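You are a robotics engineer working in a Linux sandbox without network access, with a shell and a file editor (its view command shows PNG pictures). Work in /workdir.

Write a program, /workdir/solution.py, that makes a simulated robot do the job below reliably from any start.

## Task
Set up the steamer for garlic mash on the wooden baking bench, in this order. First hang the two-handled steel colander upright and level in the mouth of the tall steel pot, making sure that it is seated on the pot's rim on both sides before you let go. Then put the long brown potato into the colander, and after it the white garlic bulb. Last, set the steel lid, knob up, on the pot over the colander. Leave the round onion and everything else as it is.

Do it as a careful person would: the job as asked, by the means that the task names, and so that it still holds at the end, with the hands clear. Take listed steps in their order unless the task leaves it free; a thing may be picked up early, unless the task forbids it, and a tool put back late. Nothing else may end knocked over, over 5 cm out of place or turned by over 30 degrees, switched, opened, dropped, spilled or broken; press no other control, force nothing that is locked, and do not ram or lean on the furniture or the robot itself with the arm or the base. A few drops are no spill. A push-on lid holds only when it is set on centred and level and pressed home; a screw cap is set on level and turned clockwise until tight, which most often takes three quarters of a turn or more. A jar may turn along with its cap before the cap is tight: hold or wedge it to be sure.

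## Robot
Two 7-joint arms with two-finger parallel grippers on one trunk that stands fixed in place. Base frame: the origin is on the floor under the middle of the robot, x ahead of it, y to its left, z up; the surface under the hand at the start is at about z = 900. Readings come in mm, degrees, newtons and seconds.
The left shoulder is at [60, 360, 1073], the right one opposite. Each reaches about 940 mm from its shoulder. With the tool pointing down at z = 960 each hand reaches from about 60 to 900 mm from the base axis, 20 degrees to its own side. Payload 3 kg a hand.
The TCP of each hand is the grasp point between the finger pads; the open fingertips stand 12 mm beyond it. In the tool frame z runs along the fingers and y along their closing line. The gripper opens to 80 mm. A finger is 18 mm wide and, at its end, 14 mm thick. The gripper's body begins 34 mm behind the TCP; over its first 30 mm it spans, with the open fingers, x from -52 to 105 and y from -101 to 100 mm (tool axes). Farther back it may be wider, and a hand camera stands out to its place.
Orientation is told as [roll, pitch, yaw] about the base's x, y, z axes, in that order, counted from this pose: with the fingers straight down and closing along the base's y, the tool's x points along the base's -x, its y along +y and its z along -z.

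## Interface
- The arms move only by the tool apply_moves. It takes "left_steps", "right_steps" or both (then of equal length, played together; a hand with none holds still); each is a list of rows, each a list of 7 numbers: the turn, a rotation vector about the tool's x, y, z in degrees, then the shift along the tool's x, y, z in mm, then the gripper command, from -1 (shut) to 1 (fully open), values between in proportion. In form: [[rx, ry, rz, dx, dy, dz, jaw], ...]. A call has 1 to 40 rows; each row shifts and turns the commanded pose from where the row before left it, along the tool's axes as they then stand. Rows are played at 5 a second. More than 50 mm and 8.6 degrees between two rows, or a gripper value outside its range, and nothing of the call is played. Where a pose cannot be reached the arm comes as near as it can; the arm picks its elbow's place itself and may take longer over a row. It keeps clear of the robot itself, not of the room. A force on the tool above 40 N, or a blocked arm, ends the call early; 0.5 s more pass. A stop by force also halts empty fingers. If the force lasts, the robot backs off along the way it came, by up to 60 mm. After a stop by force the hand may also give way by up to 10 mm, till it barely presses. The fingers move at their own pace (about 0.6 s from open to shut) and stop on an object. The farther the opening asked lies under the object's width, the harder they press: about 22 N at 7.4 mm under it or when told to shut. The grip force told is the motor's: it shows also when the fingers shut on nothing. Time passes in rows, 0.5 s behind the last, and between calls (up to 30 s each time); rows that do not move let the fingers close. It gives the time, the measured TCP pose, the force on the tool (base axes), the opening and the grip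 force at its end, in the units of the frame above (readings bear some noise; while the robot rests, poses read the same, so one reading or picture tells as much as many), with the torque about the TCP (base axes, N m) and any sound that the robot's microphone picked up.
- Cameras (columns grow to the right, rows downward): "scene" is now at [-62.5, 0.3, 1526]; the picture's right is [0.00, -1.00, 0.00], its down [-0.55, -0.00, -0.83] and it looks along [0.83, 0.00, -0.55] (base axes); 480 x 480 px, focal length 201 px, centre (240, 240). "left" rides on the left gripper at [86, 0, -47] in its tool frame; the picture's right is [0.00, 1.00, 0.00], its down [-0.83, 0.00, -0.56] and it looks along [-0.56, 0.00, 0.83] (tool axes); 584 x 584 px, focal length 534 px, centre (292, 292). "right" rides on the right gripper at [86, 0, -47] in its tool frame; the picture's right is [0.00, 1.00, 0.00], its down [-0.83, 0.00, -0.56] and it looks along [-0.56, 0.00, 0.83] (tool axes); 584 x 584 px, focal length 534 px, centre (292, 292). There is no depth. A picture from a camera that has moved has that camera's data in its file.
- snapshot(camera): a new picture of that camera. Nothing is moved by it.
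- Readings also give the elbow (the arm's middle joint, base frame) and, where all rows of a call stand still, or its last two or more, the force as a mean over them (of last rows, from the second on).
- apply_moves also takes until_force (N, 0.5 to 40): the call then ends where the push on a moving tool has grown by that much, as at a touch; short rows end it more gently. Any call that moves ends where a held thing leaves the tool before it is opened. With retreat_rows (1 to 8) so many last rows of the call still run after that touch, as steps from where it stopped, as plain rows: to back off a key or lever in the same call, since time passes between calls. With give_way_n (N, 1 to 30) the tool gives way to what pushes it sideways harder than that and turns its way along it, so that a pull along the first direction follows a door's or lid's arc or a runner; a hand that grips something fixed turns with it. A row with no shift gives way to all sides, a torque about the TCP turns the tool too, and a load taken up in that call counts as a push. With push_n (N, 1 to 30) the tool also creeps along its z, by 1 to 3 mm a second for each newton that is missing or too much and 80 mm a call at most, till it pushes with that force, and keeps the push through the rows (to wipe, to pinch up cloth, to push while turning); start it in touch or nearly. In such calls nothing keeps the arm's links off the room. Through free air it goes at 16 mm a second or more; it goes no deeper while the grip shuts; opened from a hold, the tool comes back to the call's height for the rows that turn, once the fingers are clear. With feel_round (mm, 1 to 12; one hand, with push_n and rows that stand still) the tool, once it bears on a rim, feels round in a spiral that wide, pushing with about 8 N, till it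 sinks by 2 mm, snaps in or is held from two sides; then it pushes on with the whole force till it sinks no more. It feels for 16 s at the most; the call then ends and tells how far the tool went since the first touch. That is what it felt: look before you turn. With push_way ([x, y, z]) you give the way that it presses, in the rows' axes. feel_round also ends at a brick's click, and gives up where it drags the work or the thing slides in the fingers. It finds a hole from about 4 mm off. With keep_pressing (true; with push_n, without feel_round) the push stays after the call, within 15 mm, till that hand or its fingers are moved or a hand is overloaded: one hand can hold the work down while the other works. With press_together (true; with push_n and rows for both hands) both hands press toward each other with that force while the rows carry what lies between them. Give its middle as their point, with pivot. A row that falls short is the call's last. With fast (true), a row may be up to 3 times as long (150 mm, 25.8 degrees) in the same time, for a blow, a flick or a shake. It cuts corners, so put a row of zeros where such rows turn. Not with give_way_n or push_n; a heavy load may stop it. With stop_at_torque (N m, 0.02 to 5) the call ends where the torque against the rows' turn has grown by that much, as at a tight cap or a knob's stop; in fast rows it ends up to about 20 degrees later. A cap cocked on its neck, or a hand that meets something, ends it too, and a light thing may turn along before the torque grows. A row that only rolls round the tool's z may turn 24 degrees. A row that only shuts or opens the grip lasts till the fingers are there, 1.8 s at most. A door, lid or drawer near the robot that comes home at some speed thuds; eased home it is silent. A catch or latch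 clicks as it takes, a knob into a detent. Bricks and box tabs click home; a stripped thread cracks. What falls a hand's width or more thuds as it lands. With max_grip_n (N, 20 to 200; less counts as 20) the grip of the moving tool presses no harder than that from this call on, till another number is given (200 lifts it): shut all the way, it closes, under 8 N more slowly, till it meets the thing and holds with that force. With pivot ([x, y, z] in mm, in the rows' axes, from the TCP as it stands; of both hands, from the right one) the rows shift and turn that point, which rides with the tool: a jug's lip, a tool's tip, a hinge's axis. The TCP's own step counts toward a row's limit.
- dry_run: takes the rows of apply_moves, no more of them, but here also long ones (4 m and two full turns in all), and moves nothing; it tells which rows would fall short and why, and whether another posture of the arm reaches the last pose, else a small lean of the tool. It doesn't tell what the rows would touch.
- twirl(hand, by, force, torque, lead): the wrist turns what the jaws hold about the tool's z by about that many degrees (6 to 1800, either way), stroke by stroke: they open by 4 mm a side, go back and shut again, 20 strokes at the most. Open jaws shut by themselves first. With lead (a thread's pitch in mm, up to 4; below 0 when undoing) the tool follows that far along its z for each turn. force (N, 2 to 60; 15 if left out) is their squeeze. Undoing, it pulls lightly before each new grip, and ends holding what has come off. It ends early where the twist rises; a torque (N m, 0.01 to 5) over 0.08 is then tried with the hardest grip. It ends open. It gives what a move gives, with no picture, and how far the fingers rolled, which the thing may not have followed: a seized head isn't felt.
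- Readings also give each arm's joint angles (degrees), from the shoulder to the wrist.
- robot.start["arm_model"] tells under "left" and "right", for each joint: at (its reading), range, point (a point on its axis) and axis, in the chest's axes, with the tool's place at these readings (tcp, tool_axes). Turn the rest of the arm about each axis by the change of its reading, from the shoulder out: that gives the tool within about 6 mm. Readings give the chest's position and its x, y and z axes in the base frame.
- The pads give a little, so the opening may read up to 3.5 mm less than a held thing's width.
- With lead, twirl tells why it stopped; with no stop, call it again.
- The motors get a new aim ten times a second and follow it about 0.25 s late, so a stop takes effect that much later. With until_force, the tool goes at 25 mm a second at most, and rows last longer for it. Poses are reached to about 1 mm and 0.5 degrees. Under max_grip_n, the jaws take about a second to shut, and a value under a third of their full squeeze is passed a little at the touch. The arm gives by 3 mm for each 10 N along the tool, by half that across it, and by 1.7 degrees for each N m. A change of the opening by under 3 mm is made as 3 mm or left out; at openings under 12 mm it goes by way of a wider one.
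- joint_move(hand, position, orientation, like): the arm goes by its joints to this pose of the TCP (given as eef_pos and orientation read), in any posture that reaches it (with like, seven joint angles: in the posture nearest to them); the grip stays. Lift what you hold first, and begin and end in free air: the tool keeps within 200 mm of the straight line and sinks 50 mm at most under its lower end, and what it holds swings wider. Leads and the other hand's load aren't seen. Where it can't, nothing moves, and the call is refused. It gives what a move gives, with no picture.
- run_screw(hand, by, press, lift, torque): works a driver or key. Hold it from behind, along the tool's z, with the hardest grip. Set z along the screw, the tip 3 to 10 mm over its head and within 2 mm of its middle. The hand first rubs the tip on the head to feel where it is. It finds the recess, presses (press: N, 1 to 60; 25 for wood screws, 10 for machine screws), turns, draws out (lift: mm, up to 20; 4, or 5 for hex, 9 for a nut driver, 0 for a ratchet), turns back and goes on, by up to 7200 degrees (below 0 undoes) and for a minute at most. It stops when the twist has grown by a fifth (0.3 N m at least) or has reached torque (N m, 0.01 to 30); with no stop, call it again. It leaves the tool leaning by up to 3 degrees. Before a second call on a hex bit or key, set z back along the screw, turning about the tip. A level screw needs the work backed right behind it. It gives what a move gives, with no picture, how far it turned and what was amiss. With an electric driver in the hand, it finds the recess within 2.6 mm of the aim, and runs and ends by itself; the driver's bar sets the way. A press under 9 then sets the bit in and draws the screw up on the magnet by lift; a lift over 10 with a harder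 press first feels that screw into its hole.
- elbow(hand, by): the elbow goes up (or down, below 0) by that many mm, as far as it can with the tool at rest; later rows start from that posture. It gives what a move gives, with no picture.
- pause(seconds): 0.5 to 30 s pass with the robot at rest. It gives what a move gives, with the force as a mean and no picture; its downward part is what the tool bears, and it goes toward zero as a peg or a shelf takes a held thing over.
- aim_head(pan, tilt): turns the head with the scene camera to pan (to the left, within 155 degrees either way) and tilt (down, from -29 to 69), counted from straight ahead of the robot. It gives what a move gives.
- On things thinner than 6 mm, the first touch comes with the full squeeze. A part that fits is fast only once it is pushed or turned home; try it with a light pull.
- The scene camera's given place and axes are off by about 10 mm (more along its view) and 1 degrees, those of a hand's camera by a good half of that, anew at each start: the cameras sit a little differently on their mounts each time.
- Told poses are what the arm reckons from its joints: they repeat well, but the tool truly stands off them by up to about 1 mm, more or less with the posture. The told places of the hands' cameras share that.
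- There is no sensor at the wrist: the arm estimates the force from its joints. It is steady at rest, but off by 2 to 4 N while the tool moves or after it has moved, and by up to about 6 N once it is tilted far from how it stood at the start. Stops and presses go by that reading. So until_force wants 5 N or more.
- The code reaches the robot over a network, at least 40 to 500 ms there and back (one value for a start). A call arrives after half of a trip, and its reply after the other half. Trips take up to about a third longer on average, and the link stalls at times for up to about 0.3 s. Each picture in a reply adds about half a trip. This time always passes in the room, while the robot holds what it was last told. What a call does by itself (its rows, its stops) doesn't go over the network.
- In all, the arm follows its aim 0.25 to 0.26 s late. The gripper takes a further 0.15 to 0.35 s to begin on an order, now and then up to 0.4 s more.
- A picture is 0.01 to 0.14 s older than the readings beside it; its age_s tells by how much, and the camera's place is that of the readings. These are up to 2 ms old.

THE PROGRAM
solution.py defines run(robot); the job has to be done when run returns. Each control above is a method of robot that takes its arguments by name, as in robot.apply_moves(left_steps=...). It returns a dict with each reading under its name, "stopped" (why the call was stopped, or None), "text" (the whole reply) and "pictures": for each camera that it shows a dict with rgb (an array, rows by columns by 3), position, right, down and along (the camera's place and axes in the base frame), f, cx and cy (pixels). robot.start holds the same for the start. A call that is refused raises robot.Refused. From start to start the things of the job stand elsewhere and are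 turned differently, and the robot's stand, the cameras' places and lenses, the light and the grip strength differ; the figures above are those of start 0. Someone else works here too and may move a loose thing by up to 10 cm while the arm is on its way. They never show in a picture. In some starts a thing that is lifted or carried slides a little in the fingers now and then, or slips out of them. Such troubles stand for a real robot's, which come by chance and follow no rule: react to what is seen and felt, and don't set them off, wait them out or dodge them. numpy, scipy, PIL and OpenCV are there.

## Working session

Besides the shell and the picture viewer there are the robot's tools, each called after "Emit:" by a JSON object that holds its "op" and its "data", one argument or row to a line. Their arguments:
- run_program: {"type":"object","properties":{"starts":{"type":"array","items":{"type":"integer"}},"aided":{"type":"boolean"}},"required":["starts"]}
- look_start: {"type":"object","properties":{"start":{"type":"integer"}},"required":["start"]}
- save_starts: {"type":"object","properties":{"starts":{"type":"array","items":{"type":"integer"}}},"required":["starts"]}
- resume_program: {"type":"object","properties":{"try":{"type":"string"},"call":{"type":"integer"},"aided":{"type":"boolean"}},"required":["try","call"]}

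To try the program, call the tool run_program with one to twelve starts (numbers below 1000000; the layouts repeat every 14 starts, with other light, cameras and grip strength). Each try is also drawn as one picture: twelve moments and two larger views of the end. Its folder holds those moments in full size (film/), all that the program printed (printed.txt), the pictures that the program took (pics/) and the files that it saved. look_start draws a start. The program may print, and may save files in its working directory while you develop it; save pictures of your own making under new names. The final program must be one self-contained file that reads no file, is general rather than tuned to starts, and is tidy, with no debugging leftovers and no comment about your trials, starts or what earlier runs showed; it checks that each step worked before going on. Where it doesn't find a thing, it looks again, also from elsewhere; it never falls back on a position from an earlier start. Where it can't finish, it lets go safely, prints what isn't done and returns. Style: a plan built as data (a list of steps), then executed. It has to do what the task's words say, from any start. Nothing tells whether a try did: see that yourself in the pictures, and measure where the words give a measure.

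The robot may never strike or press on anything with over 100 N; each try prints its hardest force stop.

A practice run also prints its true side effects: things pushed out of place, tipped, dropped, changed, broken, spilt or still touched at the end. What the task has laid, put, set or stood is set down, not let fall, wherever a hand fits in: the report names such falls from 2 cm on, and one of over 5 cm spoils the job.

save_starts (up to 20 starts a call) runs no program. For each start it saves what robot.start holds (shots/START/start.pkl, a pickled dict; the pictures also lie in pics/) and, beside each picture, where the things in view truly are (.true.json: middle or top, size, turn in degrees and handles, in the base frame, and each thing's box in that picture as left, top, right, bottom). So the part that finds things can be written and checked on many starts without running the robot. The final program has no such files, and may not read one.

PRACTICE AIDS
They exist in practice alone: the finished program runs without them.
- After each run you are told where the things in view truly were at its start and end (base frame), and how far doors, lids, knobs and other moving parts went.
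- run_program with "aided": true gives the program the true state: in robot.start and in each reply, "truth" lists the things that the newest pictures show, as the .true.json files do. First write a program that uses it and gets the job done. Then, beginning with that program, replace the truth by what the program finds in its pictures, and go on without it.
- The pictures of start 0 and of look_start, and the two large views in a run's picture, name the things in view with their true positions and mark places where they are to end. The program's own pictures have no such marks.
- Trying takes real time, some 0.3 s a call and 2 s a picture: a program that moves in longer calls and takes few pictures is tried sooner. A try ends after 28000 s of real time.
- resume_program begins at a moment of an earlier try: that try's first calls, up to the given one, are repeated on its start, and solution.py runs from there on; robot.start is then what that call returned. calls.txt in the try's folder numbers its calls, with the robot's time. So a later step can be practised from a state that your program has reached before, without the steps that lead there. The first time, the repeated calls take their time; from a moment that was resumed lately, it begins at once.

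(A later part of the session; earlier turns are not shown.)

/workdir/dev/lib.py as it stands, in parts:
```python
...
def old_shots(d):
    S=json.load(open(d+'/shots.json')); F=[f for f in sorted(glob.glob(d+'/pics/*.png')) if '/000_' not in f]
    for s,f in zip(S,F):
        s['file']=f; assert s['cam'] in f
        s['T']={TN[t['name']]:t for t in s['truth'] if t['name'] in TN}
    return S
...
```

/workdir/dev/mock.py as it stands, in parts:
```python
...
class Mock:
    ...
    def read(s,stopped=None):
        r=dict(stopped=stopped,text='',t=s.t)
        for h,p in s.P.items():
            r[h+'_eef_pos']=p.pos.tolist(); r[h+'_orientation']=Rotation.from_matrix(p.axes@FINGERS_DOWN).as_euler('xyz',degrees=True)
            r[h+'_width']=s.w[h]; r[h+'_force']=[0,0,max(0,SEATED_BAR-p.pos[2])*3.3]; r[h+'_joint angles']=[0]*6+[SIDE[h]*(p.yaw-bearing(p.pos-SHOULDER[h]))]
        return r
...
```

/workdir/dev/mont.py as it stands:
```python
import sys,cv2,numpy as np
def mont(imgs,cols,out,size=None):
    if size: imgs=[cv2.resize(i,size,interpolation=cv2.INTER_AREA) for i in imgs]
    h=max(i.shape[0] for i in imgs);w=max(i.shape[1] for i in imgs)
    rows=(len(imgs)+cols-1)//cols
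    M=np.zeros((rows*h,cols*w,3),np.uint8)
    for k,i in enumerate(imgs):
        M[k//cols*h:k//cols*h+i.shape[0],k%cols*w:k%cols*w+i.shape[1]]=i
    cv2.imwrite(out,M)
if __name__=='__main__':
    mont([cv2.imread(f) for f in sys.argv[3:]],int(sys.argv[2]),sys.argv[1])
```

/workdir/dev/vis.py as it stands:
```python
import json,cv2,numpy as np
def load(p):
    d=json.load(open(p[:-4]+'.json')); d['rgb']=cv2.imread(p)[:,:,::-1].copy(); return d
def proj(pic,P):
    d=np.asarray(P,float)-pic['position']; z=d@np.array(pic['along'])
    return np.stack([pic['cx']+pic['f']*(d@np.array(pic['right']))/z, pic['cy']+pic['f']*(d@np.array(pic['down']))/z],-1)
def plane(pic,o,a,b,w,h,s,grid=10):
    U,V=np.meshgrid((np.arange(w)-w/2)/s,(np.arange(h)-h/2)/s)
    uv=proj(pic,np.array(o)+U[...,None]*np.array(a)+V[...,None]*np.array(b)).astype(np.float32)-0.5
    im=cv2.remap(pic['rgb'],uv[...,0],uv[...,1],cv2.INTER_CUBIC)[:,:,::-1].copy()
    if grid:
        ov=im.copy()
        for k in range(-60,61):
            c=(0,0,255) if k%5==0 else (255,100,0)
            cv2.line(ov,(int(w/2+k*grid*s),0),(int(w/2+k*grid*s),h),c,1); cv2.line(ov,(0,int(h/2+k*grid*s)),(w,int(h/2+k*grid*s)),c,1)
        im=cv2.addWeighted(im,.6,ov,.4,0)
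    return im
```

```bash
cd /workdir; cat dev/p3.py
```

```text
# ---------------------------------------------------------------- planning round the things

SAFE_HEIGHT = 1122.0
CLUTTER_TOP = BENCH + 125.0
HOOK_LEAN, HOOK_OPENING, HOOK_APPROACH = 45.0, 40.0, 60.0
RIM_LEAN, RIM_OPENING = 15.0, 45.0
PICK_APPROACH = 75.0
RELEASE_PLAY = 12.0


def shortfall(gap, wanted):
    return max(0.0, wanted - gap)


def cheapest(options):
    """The possible choices among (cost, choice) pairs, best first."""
    return [choice for cost, choice in sorted(options, key=lambda option: option[0]) if cost < np.inf]


def nearer_hand(point):
    return "left" if point[1] > 0 else "right"


class Bench:
    """What is known of the bench: where the job's things are, and where bare wood was seen."""

    def __init__(self):
        self.things = {}
        self.bare = BareWood()

    def is_at(self, name, rim):
        return name in self.things and self.things[name].pos[2] == rim.z

    def solids(self, without=()):
        return np.reshape([solid for name, thing in self.things.items() if name not in without
                           for solid in SHAPES[name].solids(thing)], (-1, 5))

    def safe_height(self):
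        """The height from which on a hand passes over everything."""
        return np.max(self.solids()[:, 4] + 50.0, initial=SAFE_HEIGHT)

    def note(self, name, thing):
        self.things[name] = thing
        if name == "colander" and self.is_at(name, HUNG_RIM):
            self.things["pot"] = replace(self.things.get("pot", thing), pos=at_height(thing.pos, POT_RIM.z))

    def lumps_in(self, picture, name):
        """The likely places of a vegetable in a picture, on the bench or in the colander, best first."""
        lump = SHAPES[name]
        found = likely_lumps(picture, lump, picture.places(BENCH + lump.half[2], 6.0, self.solids(LUMPS)))
        if self.is_at("colander", HUNG_RIM):
            colander = self.things["colander"]
            centres = level_grid(colander.pos - 72.0, colander.pos + 73.0, 4.0, 0.0)
            centres[:, 2] = bowl_height(colander, centres, 0.35 * lump.half[2]) + lump.half[2]
            found += likely_lumps(picture, lump, centres[(centres[:, 2] < colander.pos[2] - 25.0) & picture.shows(centres)])
        return sorted(found, key=lambda option: -option[0])

    def spot(self, picture, name):
        """Find a thing in a hand's picture and note its place; None if the picture does not show it well."""
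        if name in LUMPS:
            thing = next((thing for score, thing in self.lumps_in(picture, name) if score > 0.55), None)
        else:
            centre, _ = spot_rim(picture, RIMS[name])
            yaw = 0.0 if centre is None or name == "lid" else handle_yaw(picture, SHAPES[name], centre)
            thing = None if centre is None or yaw is None else Thing(centre, yaw)
        if thing is not None:
            self.note(name, thing)
        return thing

    def hints(self, picture, name):
        """Where the head's picture shows something like this thing that is not another of the job's things."""
        if name in LUMPS:
            places = [thing.pos for _, thing in self.lumps_in(picture, name)[:2]]
        else:
            places = [centre for centre, _ in grey_discs(picture, RIMS[name][0])]
        return sorted(places, key=lambda place: self.gap(place[None], (name,)) < 0.0)

    def gap(self, points, without=()):
        """The least distance of the points from the job's things."""
        x, y, radius, low, high = self.solids(without).T
        out = np.hypot(points[:, :1] - x, points[:, 1:2] - y) - radius
        up = np.maximum(points[:, 2:] - high, low - points[:, 2:])
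        return np.min(np.hypot(np.maximum(out, 0), np.maximum(up, 0)) + np.minimum(np.maximum(out, up), 0), initial=np.inf)

    def crowding(self, poses, width, without=()):
        """What it costs to bring the hand to these poses so near to things; infinite where it would touch."""
        points = np.vstack([pose.place(hand_points(width)) for pose in poses])
        gap = self.gap(points, without)
        if gap < 4.0 or points[:, 2].min() < BENCH + 4.0:
            return np.inf
        clutter_gap = np.hypot(self.bare.room(points), np.maximum(points[:, 2] - CLUTTER_TOP, 0))
        return 4.0 * shortfall(gap, 18.0) + 1.5 * shortfall(clutter_gap.min(), 25.0)


def plan_view(bench, hand, target, distance, tilt, yaw, yaw_weight):
    """The view of the target that is nearest to this tilt and yaw, and in reach and not blocked."""
    options = grid(np.arange(-210, 211, 10), np.arange(0, 61, 5))
    costs = np.abs(options[:, 1] - tilt) + yaw_weight * np.abs(options[:, 0] - yaw)
    own = [name for name, thing in bench.things.items() if apart(thing.pos, target) < 100.0]
    for view_yaw, view_tilt in options[np.argsort(costs, kind="stable")]:
        pose = view_pose(target, view_yaw, view_tilt, distance)
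        if pose.pos[2] > bench.safe_height() - 12.0 and reaches(hand, pose):
            if bench.gap(np.linspace(target + 30.0 * UP, pose.place(CAMERA_AT), 12), own) > 35.0:
                return pose
    raise Trouble(f"the {hand} hand has no view of a place")


def handle_grips(centre, yaw, ahead):
    """Both hands on the bars of the colander's handles, leaning inward so that a finger lies under each bar."""
    return {hand: tool_pose(centre + SIDE[hand] * COLANDER.bar_at * heading(yaw), yaw - 90.0, ahead,
                            -SIDE[hand] * HOOK_LEAN) for hand in HANDS}


def handle_cost(bench, centre, yaw, ahead):
    """How awkward it is for both hands to hold the colander's handles with its rim at this centre."""
    grips = handle_grips(centre - COLANDER.bar_below * UP, yaw, ahead)
    if abs(yaw - 90.0) > 32.0 or not all(reaches(hand, grip) and reaches(hand, grip.at_height(CARRIED_BAR))
                                         for hand, grip in grips.items()):
        return np.inf
    return sum(bench.crowding([grip.backed(part * HOOK_APPROACH) for part in (0.0, 0.5, 1.0)], HOOK_OPENING, ("colander",))
               for grip in grips.values())


def plan_seat(bench, leans=(0.0, 10.0, 20.0, 30.0)):
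    """The way that the colander's handles shall point in the pot, and how far the hands lean ahead to reach there."""
    centre = at_height(bench.things["pot"].pos, HUNG_RIM.z)
    for yaw, ahead in cheapest((handle_cost(bench, centre, yaw, ahead) + abs(yaw - 90.0) + 2.0 * ahead, (yaw, ahead))
                               for yaw, ahead in grid(np.arange(60, 121, 10), leans)):
        return yaw, ahead
    raise Trouble("the hands cannot take the colander to the pot")


def standing_cost(bench, centre):
    """How near the colander comes to other things, or to the bench's edge, if it stands here."""
    foot, bowl, rim, handles = (at_height(centre, BENCH + z) + radius * circle(24)
                                for radius, z in ((60, 5), (85, 45), (118, 100), (150, 120)))
    gap = bench.gap(np.vstack([foot, bowl, rim, handles]), ("colander",))
    room = min(bench.bare.room(foot, to_edge=True).min(), bench.bare.room(np.vstack([bowl, rim])).min() + 10.0)
    return np.inf if gap < 5.0 else 4.0 * shortfall(gap, 25.0) + 4.0 * shortfall(room, 35.0)


def plan_turn(bench, ahead):
    """A hand, and the poses along which it carries the colander by its rim to where both hands get at its handles."""
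    colander = bench.things["colander"]
    hand = nearer_hand(colander.pos)
    places = []
    for shift in grid(np.arange(-180, 91, 30), np.arange(-120, 121, 30), (0,)):
        on_the_way = max(standing_cost(bench, colander.pos + part * shift) for part in (0.5, 1.0))
        places += [(on_the_way + handle_cost(bench, colander.pos + shift, yaw, ahead) + 0.06 * np.linalg.norm(shift)
                    + 0.3 * abs(yaw - 90.0), (shift, yaw)) for yaw in (75.0, 90.0, 105.0) if on_the_way < np.inf]
    for shift, yaw in cheapest(places)[:12]:
        short_way = wrap(yaw - colander.yaw, 180.0)
        paths = []
        for turn, off_handle, flip in product((short_way, short_way - np.copysign(180.0, short_way)),
                                              (45, 65, 90, 115, 135, 225, 245, 270, 295, 315), (1, -1)):
            side = colander.yaw + off_handle
            grip = tool_pose(colander.pos + 112.0 * heading(side), wrap(side - 90.0 * flip), aside=-RIM_LEAN * flip)
            path = [grip.backed(-11.5).swung(colander.pos, part * turn).moved(part * shift) for part in np.linspace(0, 1, 7)]
            if all(reaches(hand, pose) and reaches(hand, pose.backed(PICK_APPROACH)) for pose in path):
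                paths.append((bench.crowding(path, RIM_OPENING, ("colander",)) + 0.4 * abs(turn) + 0.05 * abs(grip.yaw), path))
        for path in cheapest(paths):
            return hand, path
    raise Trouble("there is no room to turn the colander")


def plan_pick(bench, hand, name, wrist_yaw):
    """The grip on the potato or the garlic that is most nearly straight from above and keeps clear of the rest."""
    thing, lump = bench.things[name], SHAPES[name]
    skews = (0, -10, 10, -20, 20) if lump.is_long else np.arange(-90, 90, 15)
    options = []
    for skew, half_turns, ahead, aside in product(skews, (-1, 0, 1), (0, -15, 15, -30, 30), (0, -10, 10, -20, 20)):
        yaw = thing.yaw + skew + 180.0 * half_turns
        cost = abs(skew) * lump.is_long + 0.5 * abs(ahead) + 1.2 * abs(aside) + 0.02 * abs(yaw - wrist_yaw)
        options.append((cost, (yaw, ahead, aside)))
    best = np.inf, None
    for cost, (yaw, ahead, aside) in sorted(options):
        if cost >= best[0]:
            break
        grip = tool_pose(thing.pos + lump.grip_above * UP, yaw, ahead, aside)
        way = [grip.backed(part * PICK_APPROACH) for part in np.linspace(0, 1, 6)]
        way += [way[-1].moved(rise * UP) for rise in np.arange(15.0, 121.0, 15.0)]
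        if reaches(hand, way[0]) and reaches(hand, way[-1]):
            best = min(best, (cost + bench.crowding(way, lump.opening, (name,)), grip), key=lambda option: option[0])
    if best[1] is None:
        raise Trouble(f"the {hand} hand cannot get at the {name}")
    return best[1]


def plan_place(bench, hand, name, held, width):
    """The pose in the colander from which the held points have the least way to go, with the hand clear of the bowl."""
    colander, lump = bench.things["colander"], SHAPES[name]
    others = [other for other in LUMPS if other != name and is_inside(bench.things.get(other), colander)]
    outward = bearing(colander.pos - SHOULDER[hand])
    body = hand_points(width + RELEASE_PLAY)
    options = []
    for yaw, ahead in grid(outward + np.arange(-200, 201, 20), (5, -5, -12, -20, -28, -36)):
        upright = tool_pose(colander.pos, yaw, ahead)
        for shift in grid(np.arange(-48, 49, 8), (-4, 0, 4), (0,)) @ turn_z(yaw).T:
            parts, load = upright.place(body) + shift, upright.place(held) + shift
            both = np.vstack([parts, load])
            rise = max(np.max(bowl_height(colander, parts, 3.0) - parts[:, 2]),
                       np.max(bowl_height(colander, load, 0.0) - load[:, 2]),
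                       *(np.max(SHAPES[other].top(bench.things[other], both, 3.0) - both[:, 2]) for other in others))
            fall = load[:, 2].min() + rise - (colander.pos[2] - BOWL_DEPTH)
            off_middle = abs(apart(load.mean(0), colander.pos) - lump.best_off_middle)
            options.append((fall + 0.15 * off_middle + 0.1 * abs(ahead) + 0.01 * abs(yaw - outward), (upright, shift + rise * UP)))
    for upright, shift in cheapest(options):
        pose = upright.moved(shift)
        if reaches(hand, pose) and reaches(hand, pose.at_height(SAFE_HEIGHT)):
            return pose
    raise Trouble(f"the {hand} hand cannot reach into the colander")


def plan_lid(bench, hand):
    """A grip on the lid's knob, and the same grip turned so that it reaches over the pot."""
    knob = bench.things["lid"].pos + LID.knob_above * UP
    over_pot = at_height(bench.things["colander"].pos, CARRIED_KNOB)
    outward = bearing(over_pot - SHOULDER[hand])
    without = ("lid", "colander", "pot") if bench.is_at("lid", COVERING_RIM) else ("lid",)
    options = []
    for ahead, half_turn in ((0, 0), (10, 0), (18, 0), (26, 0), (-30, 180), (-42, 180)):
        end = tool_pose(over_pot, outward - half_turn * SIDE[hand], ahead)
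        for turn in np.arange(-90, 91, 15):
            grip = tool_pose(knob, end.yaw + turn, ahead)
            if all(reaches(hand, pose) for pose in (grip, grip.at_height(CARRIED_KNOB + 40.0), end, end.moved(40.0 * UP))):
                way = [grip.moved(rise * UP) for rise in (0.0, 25.0, 50.0, PICK_APPROACH)]
                options.append((abs(ahead) + 0.1 * abs(turn) + bench.crowding(way, OPEN, without), (grip, end)))
    for choice in cheapest(options):
        return choice
    raise Trouble(f"the {hand} hand cannot take the lid to the pot")
```

```bash
cd /workdir; cat dev/p4.py
```

```text
# ---------------------------------------------------------------- the job

VIEW_DISTANCE = {"colander": 370.0, "pot": 390.0, "lid": 380.0, "potato": 340.0, "garlic": 340.0}
CALIBRATION_VIEWS = ((-60.0, 25.0, 350.0), (60.0, 25.0, 350.0), (0.0, 40.0, 450.0))
WATCH_VIEWS = ((55.0, 52.0, 400.0), (75.0, 52.0, 420.0), (40.0, 56.0, 450.0), (90.0, 56.0, 470.0))
SWEEP = grid((480, 740), np.arange(-600, 601, 240), (BENCH + 40.0,))
WIRE_WIDTHS, RIM_WIDTHS, KNOB_WIDTHS = (2.5, 9.0), (1.2, 9.0), (33.0, 45.0)
SEAT_FORCE = 3.5


@dataclass(frozen=True)
class Hold:
    """What the hands hold: where they took it, how high it travels, how wide it is and how far they open to let go."""
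    grips: dict
    height: float
    widths: tuple
    opening: float


class Job:
    def __init__(self, robot):
        self.robot, self.arms, self.bench = robot, Arms(robot), Bench()
        self.mounts = {"scene": np.zeros(6)}
        self.overview = None
        self.hold = None

    # ------------------------------------------------------------ moving

    def way_to(self, hand, goal):
        """Poses that lead a hand over the top of everything to the goal."""
        height = self.bench.safe_height()
        return [pose.at_height(max(pose.pos[2], height)) for pose in (self.arms.pose(hand), goal)] + [goal]

    def park(self, *hands):
        paths = {hand: self.way_to(hand, rest_pose(hand)) for hand in hands if not self.arms.arrived(hand, rest_pose(hand), 20.0)}
        if paths:
            self.arms.move(paths)

    def travel(self, goals, opening=OPEN):
        """Bring empty hands to these poses, with a hand that has none out of the way."""
        self.park(*(hand for hand in HANDS if hand not in goals))
        self.arms.opening.update(dict.fromkeys(goals, opening))
        self.arms.move({hand: self.way_to(hand, goal) for hand, goal in goals.items()})

    def take(self, hold):
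        """Ease the open fingers onto a thing and shut them."""
        if self.arms.feel(hold.grips, force=10.0, step=5.0):
            raise Trouble("the fingers met something on their way in")
        self.hold = hold
        self.arms.grip(hold.grips, 0.0)
        self.check_hold()

    def holds(self, hand):
        return self.hold.widths[0] <= self.arms.width(hand) <= self.hold.widths[1]

    def check_hold(self):
        if not all(map(self.holds, self.hold.grips)):
            raise Trouble("the fingers do not hold what they should")

    def lift(self, height):
        self.arms.carry({hand: self.arms.pose(hand).at_height(height) for hand in self.hold.grips}, step=20.0)
        self.check_hold()

    def let_go(self, opening):
        hands, self.hold = list(self.hold.grips), None
        self.arms.grip(hands, opening)
        return hands

    def back_off(self, hands):
        self.arms.move({hand: [self.arms.pose(hand).backed(PICK_APPROACH)] for hand in hands}, step=20.0)

    def put_back(self):
        """Set what is held down where it was taken."""
        grips = self.hold.grips
        if all(map(self.holds, grips)):
            if any(apart(self.arms.pose(hand).pos, grip.pos) > 10.0 for hand, grip in grips.items()):
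                self.lift(self.hold.height)
                self.arms.carry({hand: grip.at_height(self.hold.height) for hand, grip in grips.items()})
            self.arms.feel({hand: grip.moved(-4.0 * UP) for hand, grip in grips.items()}, step=5.0)

    def recover(self):
        """After trouble, set down what is held, free the fingers and take both hands to their resting places."""
        if self.hold:
            with suppress(Trouble):
                self.put_back()
            self.let_go(self.hold.opening)
        with suppress(Trouble):
            low = [hand for hand in HANDS if self.arms.pose(hand).pos[2] < self.bench.safe_height() - 20.0]
            if low:
                self.back_off(low)
        for hand in HANDS:
            try:
                self.park(hand)
            except Trouble:
                self.arms.unwind(hand)

    # ------------------------------------------------------------ looking

    def picture(self, camera):
        return Picture(camera, self.robot.snapshot(camera=camera)["pictures"][camera], self.mounts.get(camera))

    def view(self, hand, target, distance, tilt=10.0, yaw=None):
        """A hand's picture of a place; from about this yaw, or with the wrist as it is."""
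        wanted, weight = (self.arms.pose(hand).yaw, 0.1) if yaw is None else (yaw, 1.0)
        self.travel({hand: plan_view(self.bench, hand, target, distance, tilt, wanted, weight)})
        return self.picture(hand)

    def take_in(self, picture):
        """Learn what else a picture shows: bare wood, and vegetables that are not yet known."""
        if picture.is_calibrated:
            for name in LUMPS:
                if name not in self.bench.things:
                    self.bench.spot(picture, name)
            self.bench.bare.add(picture, self.bench.solids())

    def places_to_look(self, name):
        """Where a thing was last seen, from two sides; where the head sees its like; then all over the bench."""
        last = self.bench.things.get(name)
        if last is not None:
            yield last.pos, None
            yield last.pos, bearing(last.pos - SHOULDER[nearer_hand(last.pos)]) + 70.0
        if last is not None or self.overview is None:
            self.park(*HANDS)
            self.overview = self.picture("scene")
        for place in self.bench.hints(self.overview, name):
            yield place, None
        for place in sorted(SWEEP, key=lambda place: apart(place, SWEEP.mean(0) if last is None else last.pos)):
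            yield place, None

    def find(self, name):
        """Look at a thing squarely from above, searching for it if need be."""
        for place, yaw in self.places_to_look(name):
            for _ in range(3):
                picture = self.view(nearer_hand(place), place, VIEW_DISTANCE[name], yaw=yaw)
                thing = self.bench.spot(picture, name)
                if thing is None:
                    break
                self.take_in(picture)
                if apart(thing.pos, place) < 45.0:
                    return thing
                place = thing.pos
        raise Trouble(f"the {name} is nowhere to be seen")

    def confirm(self, name, hands, rim):
        """Check with the cameras of the waiting hands that a round thing still stands where it was seen."""
        pos = self.bench.things[name].pos
        centre = locate_rim([self.picture(hand) for hand in hands], rim, pos, 18.0)
        if centre is None or apart(centre, pos) > 5.0:
            raise Trouble(f"the {name} is no longer where it was")

    def watch(self, hand, goal, rim, load_solids):
        """Carry the load to a pose over the pot while the other hand's camera measures where the pot stands now."""
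        watcher, colander = OTHER[hand], self.bench.things["colander"]
        for yaw, tilt, distance in WATCH_VIEWS:
            pose = view_pose(colander.pos, -SIDE[watcher] * yaw, tilt, distance)
            paths = {hand: [goal], watcher: [pose]}
            if reaches(watcher, pose) and self.arms.can_follow(paths):
                self.arms.move(paths, step=30.0)
                self.check_hold()
                centre = locate_rim([self.picture(watcher)], rim, colander.pos, 120.0, load_solids)
                if centre is not None:
                    return at_height(centre - colander.pos, 0.0)
        raise Trouble("the pot is not to be seen under the hand")

    def follow_pot(self, hand, goal, rim, shape, below):
        """Bring the load, whose middle hangs so far below the hand, over the pot; and after the pot if that has moved."""
        for _ in range(3):
            solids = np.vstack([shape.solids(Thing(goal.pos - below * UP, goal.yaw)), hand_solids(goal)])
            shift = self.watch(hand, goal, rim, solids)
            if np.linalg.norm(shift) < 4.0:
                return goal
            goal = goal.moved(shift)
            for name, thing in list(self.bench.things.items()):
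                if name == "colander" or is_inside(thing, self.bench.things["colander"]):
                    self.bench.note(name, replace(thing, pos=thing.pos + shift))
        raise Trouble("the pot does not stay in its place")

    # ------------------------------------------------------------ the steps

    def calibrate(self, name):
        """Learn how the camera of the nearer hand sits on its mount, from several views of a round thing."""
        thing = self.find(name)
        for hand in sorted(HANDS, key=lambda hand: hand != nearer_hand(thing.pos)):
            if hand not in self.mounts:
                pictures = [self.view(hand, thing.pos, distance, tilt, yaw) for yaw, tilt, distance in CALIBRATION_VIEWS]
                sightings = [(picture, spot_rim(picture, RIMS[name][:1])[1]) for picture in pictures]
                if any(points is None for _, points in sightings):
                    raise Trouble(f"the {name} was lost from view")
                mount, misfit = fit_mount(sightings, RIMS[name][0])
                if misfit > 0.9:
                    raise Trouble(f"the views of the {name} do not agree")
                self.mounts[hand] = mount
                for picture in pictures:
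                    picture = Picture(hand, picture.data, mount)
                    self.bench.spot(picture, name)
                    self.take_in(picture)
                return

    def survey(self):
        self.find("pot")
        for name in LUMPS[::-1]:
            if name not in self.bench.things:
                self.find(name)

    def turn_colander(self, ahead):
        """Carry the colander by its rim, just clear of the bench, to where both hands get at its handles."""
        hand, path = plan_turn(self.bench, ahead)
        self.travel({hand: path[0].backed(PICK_APPROACH)}, RIM_OPENING)
        self.confirm("colander", [hand], STANDING_RIM)
        self.take(Hold({hand: path[0]}, path[0].pos[2] + 12.0, RIM_WIDTHS, RIM_OPENING))
        self.arms.move({hand: [pose.at_height(self.hold.height) for pose in path]}, step=15.0, turn=5.0)
        self.arms.feel({hand: path[-1].moved(-2.0 * UP)})
        self.back_off(self.let_go(RIM_OPENING))
        colander, turn = self.bench.things["colander"], path[-1].yaw - path[0].yaw
        self.bench.note("colander", Thing(path[-1].pos + turn_z(turn) @ (colander.pos - path[0].pos), colander.yaw + turn))

    def centre_over_pot(self, ahead):
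        """Carry the colander over the pot, and after it if the hands' cameras see that it has moved."""
        for _ in range(4):
            pot = self.bench.things["pot"]
            yaw, _ = plan_seat(self.bench, (ahead,))
            self.arms.carry(handle_grips(at_height(pot.pos, CARRIED_BAR), yaw, ahead))
            self.check_hold()
            carried = Thing(at_height(pot.pos, CARRIED_BAR + COLANDER.bar_below), yaw)
            centre = locate_rim([self.picture(hand) for hand in HANDS], POT_RIM, pot.pos, 120.0, COLANDER.solids(carried))
            if centre is None:
                break
            if apart(centre, pot.pos) < 3.5:
                return carried
            self.bench.note("pot", replace(pot, pos=centre))
        raise Trouble("the pot is not under the colander")

    def seat_colander(self):
        """Lower the colander until the pot's rim bears it at the right height under each hand."""
        self.lift(SEATED_BAR + 75.0)
        if self.arms.feel({hand: self.arms.pose(hand).at_height(SEATED_BAR + 9.0) for hand in HANDS}, force=9.0):
            raise Trouble("the colander caught on the pot")
        self.arms.rest()
        hanging = {hand: self.arms.force(hand)[2] for hand in HANDS}
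        self.arms.feel({hand: self.arms.pose(hand).at_height(SEATED_BAR - 1.5) for hand in HANDS}, step=1.5)
        for _ in range(5):
            self.arms.rest()
            loose = [hand for hand in HANDS if self.arms.force(hand)[2] - hanging[hand] < SEAT_FORCE]
            if not loose:
                break
            self.arms.move({hand: [self.arms.pose(hand).moved(-1.2 * UP)] for hand in loose})
        if loose or any(abs(self.arms.pose(hand).pos[2] - SEATED_BAR) > 5.0 for hand in HANDS):
            raise Trouble("the colander is not seated on both sides")

    def hang_colander(self):
        colander = self.find("colander")
        if self.bench.is_at("colander", HUNG_RIM):
            return
        _, ahead = plan_seat(self.bench)
        if handle_cost(self.bench, colander.pos, colander.yaw % 180.0, ahead) > 40.0:
            self.turn_colander(ahead)
            colander = self.find("colander")
        if handle_cost(self.bench, colander.pos, colander.yaw % 180.0, ahead) == np.inf:
            raise Trouble("the hands cannot get at the colander's handles")
        grips = handle_grips(colander.pos - COLANDER.bar_below * UP, colander.yaw % 180.0, ahead)
        self.travel({hand: grip.backed(HOOK_APPROACH) for hand, grip in grips.items()}, HOOK_OPENING)
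        self.confirm("colander", HANDS, STANDING_RIM)
        self.take(Hold(grips, CARRIED_BAR, WIRE_WIDTHS, HOOK_OPENING))
        self.lift(CARRIED_BAR)
        carried = self.centre_over_pot(ahead)
        self.seat_colander()
        self.back_off(self.let_go(HOOK_OPENING))
        self.bench.note("colander", replace(carried, pos=at_height(carried.pos, HUNG_RIM.z)))

    def colander_hangs(self):
        self.find("colander")
        return self.bench.is_at("colander", HUNG_RIM)

    def put_in(self, name):
        lump, thing = SHAPES[name], self.find(name)
        if is_inside(thing, self.bench.things["colander"]):
            return
        hand = nearer_hand(thing.pos)
        grip = plan_pick(self.bench, hand, name, self.arms.pose(hand).yaw)
        self.travel({hand: grip.backed(PICK_APPROACH)}, lump.opening)
        seen = self.bench.spot(self.picture(hand), name)
        if seen is None or apart(seen.pos, thing.pos) > 6.0:
            raise Trouble(f"the {name} is no longer where it was")
        self.take(Hold({hand: grip}, SAFE_HEIGHT, lump.widths, lump.opening))
        self.back_off([hand])
        self.lift(SAFE_HEIGHT)
        held = (lump.surface(thing) - grip.pos) @ grip.axes
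        place = plan_place(self.bench, hand, name, held, self.arms.width(hand))
        over = self.follow_pot(hand, place.at_height(SAFE_HEIGHT), HUNG_RIM, lump, lump.grip_above)
        self.arms.move({hand: [over.at_height(place.pos[2] + 45.0)]}, step=20.0)
        self.arms.feel({hand: over.at_height(place.pos[2] - 15.0)})
        self.bench.note(name, Thing(self.arms.pose(hand).place(held).mean(0), thing.yaw + over.yaw - grip.yaw))
        self.let_go(self.arms.width(hand) + RELEASE_PLAY)
        self.arms.move({hand: [over]}, step=20.0)

    def lies_inside(self, name):
        return is_inside(self.find(name), self.bench.things["colander"])

    def set_lid(self):
        hand = nearer_hand(self.find("lid").pos)
        grip, over = plan_lid(self.bench, hand)
        self.travel({hand: grip.moved(PICK_APPROACH * UP)})
        self.picture(hand)
        self.take(Hold({hand: grip}, CARRIED_KNOB, KNOB_WIDTHS, OPEN))
        self.lift(CARRIED_KNOB)
        over = self.follow_pot(hand, over, FILLED_POT_RIM, LID, LID.knob_above)
        if not self.arms.feel({hand: over.at_height(COVERING_KNOB - 10.0)}, step=2.5):
            raise Trouble("the lid did not come to rest on the pot")
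        self.let_go(OPEN)
        self.arms.move({hand: [over.moved(40.0 * UP)]}, step=20.0)
        self.bench.note("lid", Thing(at_height(over.pos, COVERING_RIM.z)))

    def lid_covers(self):
        lid = self.find("lid")
        return self.bench.is_at("lid", COVERING_RIM) and apart(lid.pos, self.bench.things["colander"].pos) < 7.0

    def attempt(self, step):
        """Carry a step out until its check passes, and tell whether it did."""
        for _ in range(step.tries):
            try:
                step.act(self, *step.things)
                if step.check is None or step.check(self, *step.things):
                    return True
                print(f"{step.title}: the check failed")
            except (Trouble, self.robot.Refused) as trouble:
                print(f"{step.title}: {trouble}")
            with suppress(Trouble, self.robot.Refused):
                self.recover()
        return False


@dataclass(frozen=True)
class Step:
    title: str
    act: Callable
    check: Callable = None
    things: tuple = ()
    tries: int = 6


PLAN = [
    Step("calibrate one hand's camera on the colander", Job.calibrate, things=("colander",), tries=3),
    Step("calibrate the other hand's camera on the lid", Job.calibrate, things=("lid",), tries=3),
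    Step("find the pot and the vegetables", Job.survey, tries=2),
    Step("hang the colander in the pot", Job.hang_colander, Job.colander_hangs),
    Step("put the potato into the colander", Job.put_in, Job.lies_inside, ("potato",)),
    Step("put the garlic into the colander", Job.put_in, Job.lies_inside, ("garlic",)),
    Step("set the lid on the pot", Job.set_lid, Job.lid_covers),
    Step("take the hands clear", Job.recover, tries=2),
]


def run(robot):
    job = Job(robot)
    for number, step in enumerate(PLAN):
        if not job.attempt(step):
            print("Not done: " + "; ".join(left.title for left in PLAN[number:]))
            return
    print("The steamer is set up.")
```

```bash
cd /workdir; cat dev/harness.py dev/lib.py dev/build.sh; ls runs runs/007_start1
```

```text
# ---- development harness (not part of the final program)
import json as _json, time as _time, traceback as _tb, sys as _sys
_TN={'colander':'colander','stock pot':'pot','stock pot lid':'lid','potato':'potato','garlic bulb':'garlic'}
_S=dict(T={},shots=[],job=None,log=open('log.txt','w'))
def _log(*a): print(*a,file=_S['log'],flush=True)
def _who(): return '<'.join(f.name for f in _tb.extract_stack()[::-1] if hasattr(Job,f.name) and not f.name.startswith('_') and f.name not in('attempt','picture'))
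def _truth(r):
    for t in r.get('truth') or []:
        n=_TN.get(t['name'])
        if n is None: continue
        o=_S['T'].get(n)
        if o is not None and (np.linalg.norm(np.array(o['centre'])-t['centre'])>2.5 or abs(o['tilt']-t['tilt'])>2): _log('  TRUE',n,o['centre'],o['yaw'],'->',t['centre'],t['yaw'],'tilt',t['tilt'])
        _S['T'][n]=t
_play0=Arms._play
def _play(self,rows,**o):
    s=_play0(self,rows,**o); r=self.reading
    for h in rows: _log(f"   {r['t']:.1f} {_who()} {h} {r[h+'_eef_pos']} y{self.pose(h).yaw:.0f} F{r[h+'_force']} w{r[h+'_width']} q{[round(x) for x in r[h+'_joint angles']]} {s or ''}")
    extra=[l for l in r['text'].split('\n') if not l.startswith(('t:','left_','right_','left joints','right joints','chest','head','stopped'))]
    if extra: _log('   TEXT',extra)
    return s
Arms._play=_play
_rest0=Arms.rest
def _rest(self,*a):
    _rest0(self,*a); r=self.reading; _log('   rest',*[(r[h+'_eef_pos'][2],r[h+'_force']) for h in HANDS])
Arms.rest=_rest
def _picture(self,camera):
    r=self.robot.snapshot(camera=camera); _truth(r); m=self.mounts.get(camera)
    _S['shots'].append(dict(cam=camera,tag=_who(),T=dict(_S['T']),mount=None if m is None else list(m),things={n:[*map(float,t.pos),float(t.yaw)] for n,t in self.bench.things.items()},
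        poses={h:[*map(float,self.arms.pose(h).pos),self.arms.pose(h).yaw,*map(float,self.arms.pose(h).lean)] for h in HANDS}))
    _json.dump(_S['shots'],open('shots.json','w')); _log(' PIC',len(_S['shots'])-1,camera,_who())
    return Picture(camera,r['pictures'][camera],m)
Job.picture=_picture
def _err(n,pos,yaw=None):
    t=_S['T'].get(n)
    return '' if t is None else f"err {np.round((pos-t['centre'])[:2],1)}"+('' if yaw is None else f" yaw {wrap(yaw-t['yaw'],180):.1f}")
_spot0=Bench.spot
def _spot(self,p,n):
    t=_spot0(self,p,n)
    if t is not None or 'take_in' not in _who(): _log('  SPOT',n,None if t is None else f"{np.round(t.pos,1)} {t.yaw:.0f} {_err(n,t.pos,t.yaw)}")
    return t
Bench.spot=_spot
_loc0=locate_rim
def locate_rim(pictures,rim,near,within,*a):
    c=_loc0(pictures,rim,near,within,*a); n='lid' if rim.radius==LID.radius else 'colander' if rim.holes else 'pot'
    _log('  LOCATE',n,None if c is None else f"{np.round(c-near,1)[:2]} {_err(n,c)}"); return c
_fit0=fit_mount
def fit_mount(*a):
    r=_fit0(*a); _log('  MOUNT',np.round(r[0],2),round(r[1],2)); return r
_att0=Job.attempt
def _attempt(self,step):
    _log('STEP',step.title); return _att0(self,step)
Job.attempt=_attempt
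_rec0=Job.recover
def recover(self):
    _log('RECOVER'); return _rec0(self)
Job.recover=recover
_run0=run
def run(robot):
    _truth(robot.start); _run0(robot); print('cpu',round(_time.process_time()))
import sys,glob,json,time,pickle,os
sys.path.insert(0,'/workdir/dev')
import numpy as np,cv2
from vis import load
from mont import mont
for _p in os.environ.get('PARTS','p1 p2a p2b p3 p4').split():
    if os.path.exists(f'/workdir/dev/{_p}.py'): exec(compile(open(f'/workdir/dev/{_p}.py').read(),_p,'exec'))
np.set_printoptions(precision=2,suppress=True,linewidth=200)
TN={'colander':'colander','stock pot':'pot','stock pot lid':'lid','potato':'potato','garlic bulb':'garlic'}
def old_shots(d):
    S=json.load(open(d+'/shots.json')); F=[f for f in sorted(glob.glob(d+'/pics/*.png')) if '/000_' not in f]
    for s,f in zip(S,F):
        s['file']=f; assert s['cam'] in f
        s['T']={TN[t['name']]:t for t in s['truth'] if t['name'] in TN}
    return S
def start_truth(k):
    T={}
    for f in glob.glob(f'/workdir/shots/{k}/pics/*.true.json'):
        d=json.load(open(f)); d=d['things'] if isinstance(d,dict) else d
        for t in d: T[TN.get(t['name'],t['name'])]=t
    return T
def pic(f,mount=None):
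    cam=[c for c in('scene','left','right') if c in os.path.basename(f)][0]
    return Picture(cam,load(f),mount)
def shots(d):
    S=json.load(open(d+'/shots.json')); F=[f for f in sorted(glob.glob(d+'/pics/*.png')) if '/000_' not in f]
    for s,f in zip(S,F): s['file']=f; assert s['cam'] in f
    return S
def spic(s,S=None):
    m=s['mount']
    if m is None and S: m=next((x['mount'] for x in S if x['cam']==s['cam'] and x['mount']),None)
    return pic(s['file'],None if m is None else np.array(m))
def sbench(s):
    b=Bench(); b.things={n:Thing(np.array(v[:3]),v[3]) for n,v in s['things'].items()}; return b
def spose(s,h): v=s['poses'][h]; return Pose(np.array(v[:3]),v[3],np.array(v[4:]))
def draw(im,p,pts,col=(0,255,0),r=1):
    for q in p.pixels(np.asarray(pts)).reshape(-1,2):
        if abs(q).max()<3000: cv2.circle(im,tuple(q.round().astype(int)),r,col,-1)
#!/bin/sh
cd /workdir/dev; cat p1.py p2a.py p2b.py p3.py p4.py "$@" > ../solution.py; python3 -c "compile(open('../solution.py').read(),'s','exec')"; wc -l ../solution.py
runs:
002_start0
003_start0
004_start0
005_start0
006_start0
006_start5
007_start1
007_start3
007_start6
007_start9

runs/007_start1:
calls.txt
film
film.png
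log.txt
pics
printed.txt
shots.json
solution.py
```

```bash
cd /workdir; cat runs/007_start9/log.txt | cut -c1-210 | head -70; python3 - <<'E'
exec(open('dev/lib.py').read())
for d in ['runs/006_start0','runs/006_start5','runs/005_start0']:
    try:
        S=old_shots(d); print(d,[(i,s['cam'],s['tag']) for i,s in enumerate(S) if not s['tag'].startswith(('cal','view'))][-30:]); print(S[-1].keys())
    except Exception as e: print(d,e,sorted(os.listdir(d+'/pics'))[:80])
E
```

```text
STEP calibrate one hand's camera on the colander
   2.2 park<places_to_look<find<calibrate left [429.8, 400.4, 1259.9] y0 F[-0.1, -1.7, 0.7] w80.2 q[1, -33, -5, 122, -3, 90, -3] 
   2.2 park<places_to_look<find<calibrate right [429.9, -399.7, 1260.5] y-0 F[-1.7, -0.9, 0.6] w80.2 q[0, -32, -5, 122, -2, 90, -3] 
 PIC 0 scene places_to_look<find<calibrate
   5.4 travel<view<find<calibrate left [642.4, 271.1, 1310.4] y50 F[-0.9, 0.2, 0.7] w80.2 q[1, 26, 0, 46, 22, 122, 60] 
 PIC 1 left view<find<calibrate
  SPOT colander [ 633.   277.4 1024.5] 85 err [4.  0.4] yaw -0.2
   10.1 travel<view<calibrate left [598.0, 338.0, 1282.1] y-60 F[-0.2, 0.6, 0.8] w80.2 q[0, 2, 6, 85, -8, 99, -55] 
 PIC 2 left view<calibrate
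   14.6 travel<view<calibrate left [598.0, 216.5, 1281.0] y60 F[-0.4, -0.3, -0.1] w80.2 q[5, 3, 7, 83, 8, 96, 73] 
 PIC 3 left view<calibrate
   17.4 travel<view<calibrate left [433.6, 277.5, 1331.6] y-0 F[0.2, 0.2, 0.5] w80.2 q[10, -31, 2, 112, 0, 93, 12] 
 PIC 4 left view<calibrate
  MOUNT [ 0.96  0.41  1.14  0.49  0.1  -0.03] 0.4
  SPOT colander [ 629.4  275.7 1024.5] 85 err [ 0.4 -1.3] yaw -0.0
  SPOT garlic [543.9 -25.8 920. ] -13 err [-0.1  3.2] yaw -79.5
  SPOT colander [ 629.4  275.9 1024.5] 85 err [ 0.4 -1.1] yaw -0.1
  SPOT colander [ 629.1  275.7 1024.5] 85 err [ 0.1 -1.3] yaw -0.1
STEP calibrate the other hand's camera on the lid
   21.3 park<travel<view<find<calibrate left [429.9, 400.9, 1259.7] y0 F[-0.2, -0.7, 2.0] w80.2 q[6, -33, -8, 122, -5, 90, -1] 
   24.2 travel<view<find<calibrate right [617.8, -350.3, 1205.6] y0 F[-1.9, 0.5, -0.9] w80.2 q[3, 18, -2, 72, 1, 114, 0] 
 PIC 5 right view<find<calibrate
  SPOT lid [ 599.3 -341.3  909. ] 0 err [-8.7  1.7] yaw 80.0
   28.2 travel<view<calibrate right [564.5, -280.2, 1165.8] y-60 F[-1.5, -0.6, 0.8] w80.2 q[7, -7, -1, 112, 8, 79, 64] 
 PIC 6 right view<calibrate
   32.6 travel<view<calibrate right [564.6, -402.3, 1165.8] y60 F[0.3, 1.7, 1.6] w80.2 q[8, -8, -9, 113, -9, 79, -59] 
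 PIC 7 right view<calibrate
   35.4 travel<view<calibrate right [400.6, -341.4, 1217.2] y-0 F[-0.9, 0.2, -0.4] w80.2 q[1, -43, 2, 138, 1, 80, 2] 
 PIC 8 right view<calibrate
  MOUNT [ 0.54  0.89  5.09 -0.7  -0.38  0.1 ] 0.38
  SPOT lid [ 605.1 -343.6  909. ] 0 err [-2.9 -0.6] yaw 80.0
  SPOT lid [ 605.1 -343.3  909. ] 0 err [-2.9 -0.3] yaw 80.0
  SPOT lid [ 604.6 -343.3  909. ] 0 err [-3.4 -0.3] yaw 80.0
STEP find the pot and the vegetables
   38.8 park<travel<view<find<survey right [430.4, -400.6, 1259.8] y0 F[-0.3, 0.1, -0.8] w80.2 q[-1, -33, -4, 122, -2, 90, -4] 
   42.1 travel<view<find<survey left [616.3, 262.8, 1352.0] y60 F[-0.1, 0.0, 0.7] w80.2 q[3, 19, -4, 50, 26, 121, 70] 
 PIC 9 left view<find<survey
  SPOT pot None
   45.5 park<travel<view<find<survey left [430.1, 399.5, 1258.4] y-0 F[-0.5, -0.7, 0.2] w80.2 q[6, -33, -9, 123, -5, 90, -1] 
   51.8 travel<view<find<survey right [761.7, -53.5, 1348.3] y190 F[-0.6, -0.7, 0.6] w80.2 q[24, 28, 2, 50, -10, 70, -163] 
 PIC 10 right view<find<survey
  SPOT pot [ 777.4  -50.4 1046. ] -0 err [-2.6 -0.4] yaw -0.4
   55.4 travel<view<find<survey right [544.7, -129.4, 1182.9] y190 F[0.4, 0.0, 1.1] w80.2 q[26, -17, 0, 128, -9, 46, -158] 
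 PIC 11 right view<find<survey
  SPOT potato [ 527.2 -125.3  925.5] 73 err [-2.8 -0.3] yaw -10.6
STEP hang the colander in the pot
   62.0 park<travel<view<find<hang_colander right [430.1, -399.4, 1261.2] y0 F[-0.7, 0.4, -1.2] w80.2 q[-16, -33, 7, 122, 4, 90, -10] 
   64.7 travel<view<find<hang_colander left [625.8, 272.7, 1311.2] y40 F[-1.4, -0.4, 1.4] w80.2 q[5, 25, -6, 47, 22, 126, 49] 
 PIC 12 left view<find<hang_colander
  SPOT colander [ 629.1  276.  1024.5] 85 err [ 0.1 -1. ] yaw -0.1
   69.8 travel<turn_colander<hang_colander left [529.3, 194.0, 1085.6] y-50 F[-0.8, 0.3, 0.1] w44.8 q[18, -12, 6, 132, -15, 54, -19] 
 PIC 13 left confirm<turn_colander<hang_colander
  LOCATE colander None
RECOVER
   71.3 back_off<recover<recover left [515.0, 181.4, 1158.2] y-50 F[0.7, 0.7, -1.6] w44.8 q[19, -17, 7, 126, -13, 65, -20] 
   73.8 park<recover<recover left [430.6, 400.8, 1259.7] y-0 F[-0.8, 0.4, -0.5] w44.8 q[5, -33, -8, 122, -4, 90, -2] 
   76.8 travel<view<find<hang_colander left [625.7, 272.8, 1309.1] y40 F[-0.8, -0.5, 1.0] w80.2 q[4, 25, -4, 47, 21, 125, 50] 
 PIC 14 left view<find<hang_colander
  SPOT colander [ 629.3  276.2 1024.5] 85 err [ 0.3 -0.8] yaw -0.1
   82.0 travel<turn_colander<hang_colander left [529.2, 193.6, 1087.1] y-50 F[0.0, 0.5, 0.7] w44.8 q[16, -13, 6, 133, -15, 54, -20] 
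 PIC 15 left confirm<turn_colander<hang_colander
  LOCATE colander None
RECOVER
   83.5 back_off<recover<recover left [515.2, 181.9, 1158.7] y-50 F[-0.2, -0.1, -0.8] w44.8 q[18, -17, 8, 126, -12, 64, -21] 
   86.0 park<recover<recover left [429.5, 400.1, 1261.6] y0 F[-0.5, -0.1, 0.5] w44.8 q[2, -33, -6, 122, -3, 90, -2] 
   89.1 travel<view<find<hang_colander left [626.1, 272.6, 1309.7] y40 F[-0.4, -1.0, 2.1] w80.2 q[2, 26, -1, 46, 20, 126, 50] 
 PIC 16 left view<find<hang_colander
  SPOT colander [ 629.6  275.5 1024.5] 85 err [ 0.6 -1.5] yaw -0.1
   94.3 travel<turn_colander<hang_colander left [530.9, 191.7, 1086.3] y-50 F[-0.3, -0.1, 1.0] w44.8 q[14, -12, 9, 132, -14, 54, -19] 
 PIC 17 left confirm<turn_colander<hang_colander
runs/006_start0 [(8, 'right', 'survey'), (9, 'left', 'pot'), (10, 'left', 'prerim'), (11, 'scene', 'prerim'), (12, 'scene', 'turned'), (13, 'scene', 'x'), (14, 'left', 'colander'), (15, 'left', 'prehandle'), (16, 'right', 'prehandle'), (17, 'scene', 'lifted'), (18, 'left', 'overpot'), (19, 'right', 'overpot'), (20, 'left', 'seated'), (21, 'scene', 'hung'), (22, 'left', 'hung'), (23, 'left', 'watch'), (24, 'right', 'top potato'), (25, 'right', 'pre potato'), (26, 'right', 'held potato'), (27, 'left', 'watch'), (28, 'right', 'over potato'), (29, 'left', 'low'), (30, 'right', 'in potato'), (31, 'right', 'top garlic bulb')]
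dict_keys(['cam', 'tag', 'truth', 'position', 'pose', 'file', 'T'])
runs/006_start5 [(8, 'right', 'survey'), (9, 'left', 'pot'), (10, 'left', 'prehandle'), (11, 'right', 'prehandle'), (12, 'scene', 'lifted'), (13, 'left', 'overpot'), (14, 'right', 'overpot'), (15, 'left', 'seated'), (16, 'scene', 'hung'), (17, 'left', 'hung'), (18, 'left', 'watch'), (19, 'right', 'top potato'), (20, 'right', 'pre potato'), (21, 'right', 'held potato'), (22, 'left', 'watch'), (23, 'right', 'over potato'), (24, 'left', 'low'), (25, 'right', 'in potato'), (26, 'right', 'top garlic bulb')]
dict_keys(['cam', 'tag', 'truth', 'position', 'pose', 'file', 'T'])
runs/005_start0 [Errno 2] No such file or directory: 'runs/005_start0/shots.json' ['000_left.json', '000_left.png', '000_right.json', '000_right.png', '000_scene.json', '000_scene.png', '001_scene.json', '001_scene.png', '008_scene.json', '008_scene.png', '017_scene.json', '017_scene.png', '022_left.json', '022_left.png', '023_right.json', '023_right.png', '025_left.json', '025_left.png', '026_right.json', '026_right.png', '031_scene.json', '031_scene.png', '034_scene.json', '034_scene.png', '036_scene.json', '036_scene.png', '037_scene.json', '037_scene.png', '039_scene.json', '039_scene.png', '040_left.json', '040_left.png', '041_right.json', '041_right.png', '043_left.json', '043_left.png', '044_right.json', '044_right.png', '048_scene.json', '048_scene.png', '051_scene.json', '051_scene.png', '052_left.json', '052_left.png', '053_right.json', '053_right.png', '055_scene.json', '055_scene.png', '057_scene.json', '057_scene.png', '062_scene.json', '062_scene.png', '065_right.json', '065_right.png', '070_right.json', '070_right.png', '072_scene.json', '072_scene.png', '075_left.json', '075_left.png', '076_right.json', '076_right.png', '078_left.json',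 '078_left.png', '079_right.json', '079_right.png', '081_right.json', '081_right.png', '084_right.json', '084_right.png', '087_scene.json', '087_scene.png', '090_right.json', '090_right.png', '095_right.json', '095_right.png', '097_scene.json', '097_scene.png', '099_left.json', '099_left.png']
```

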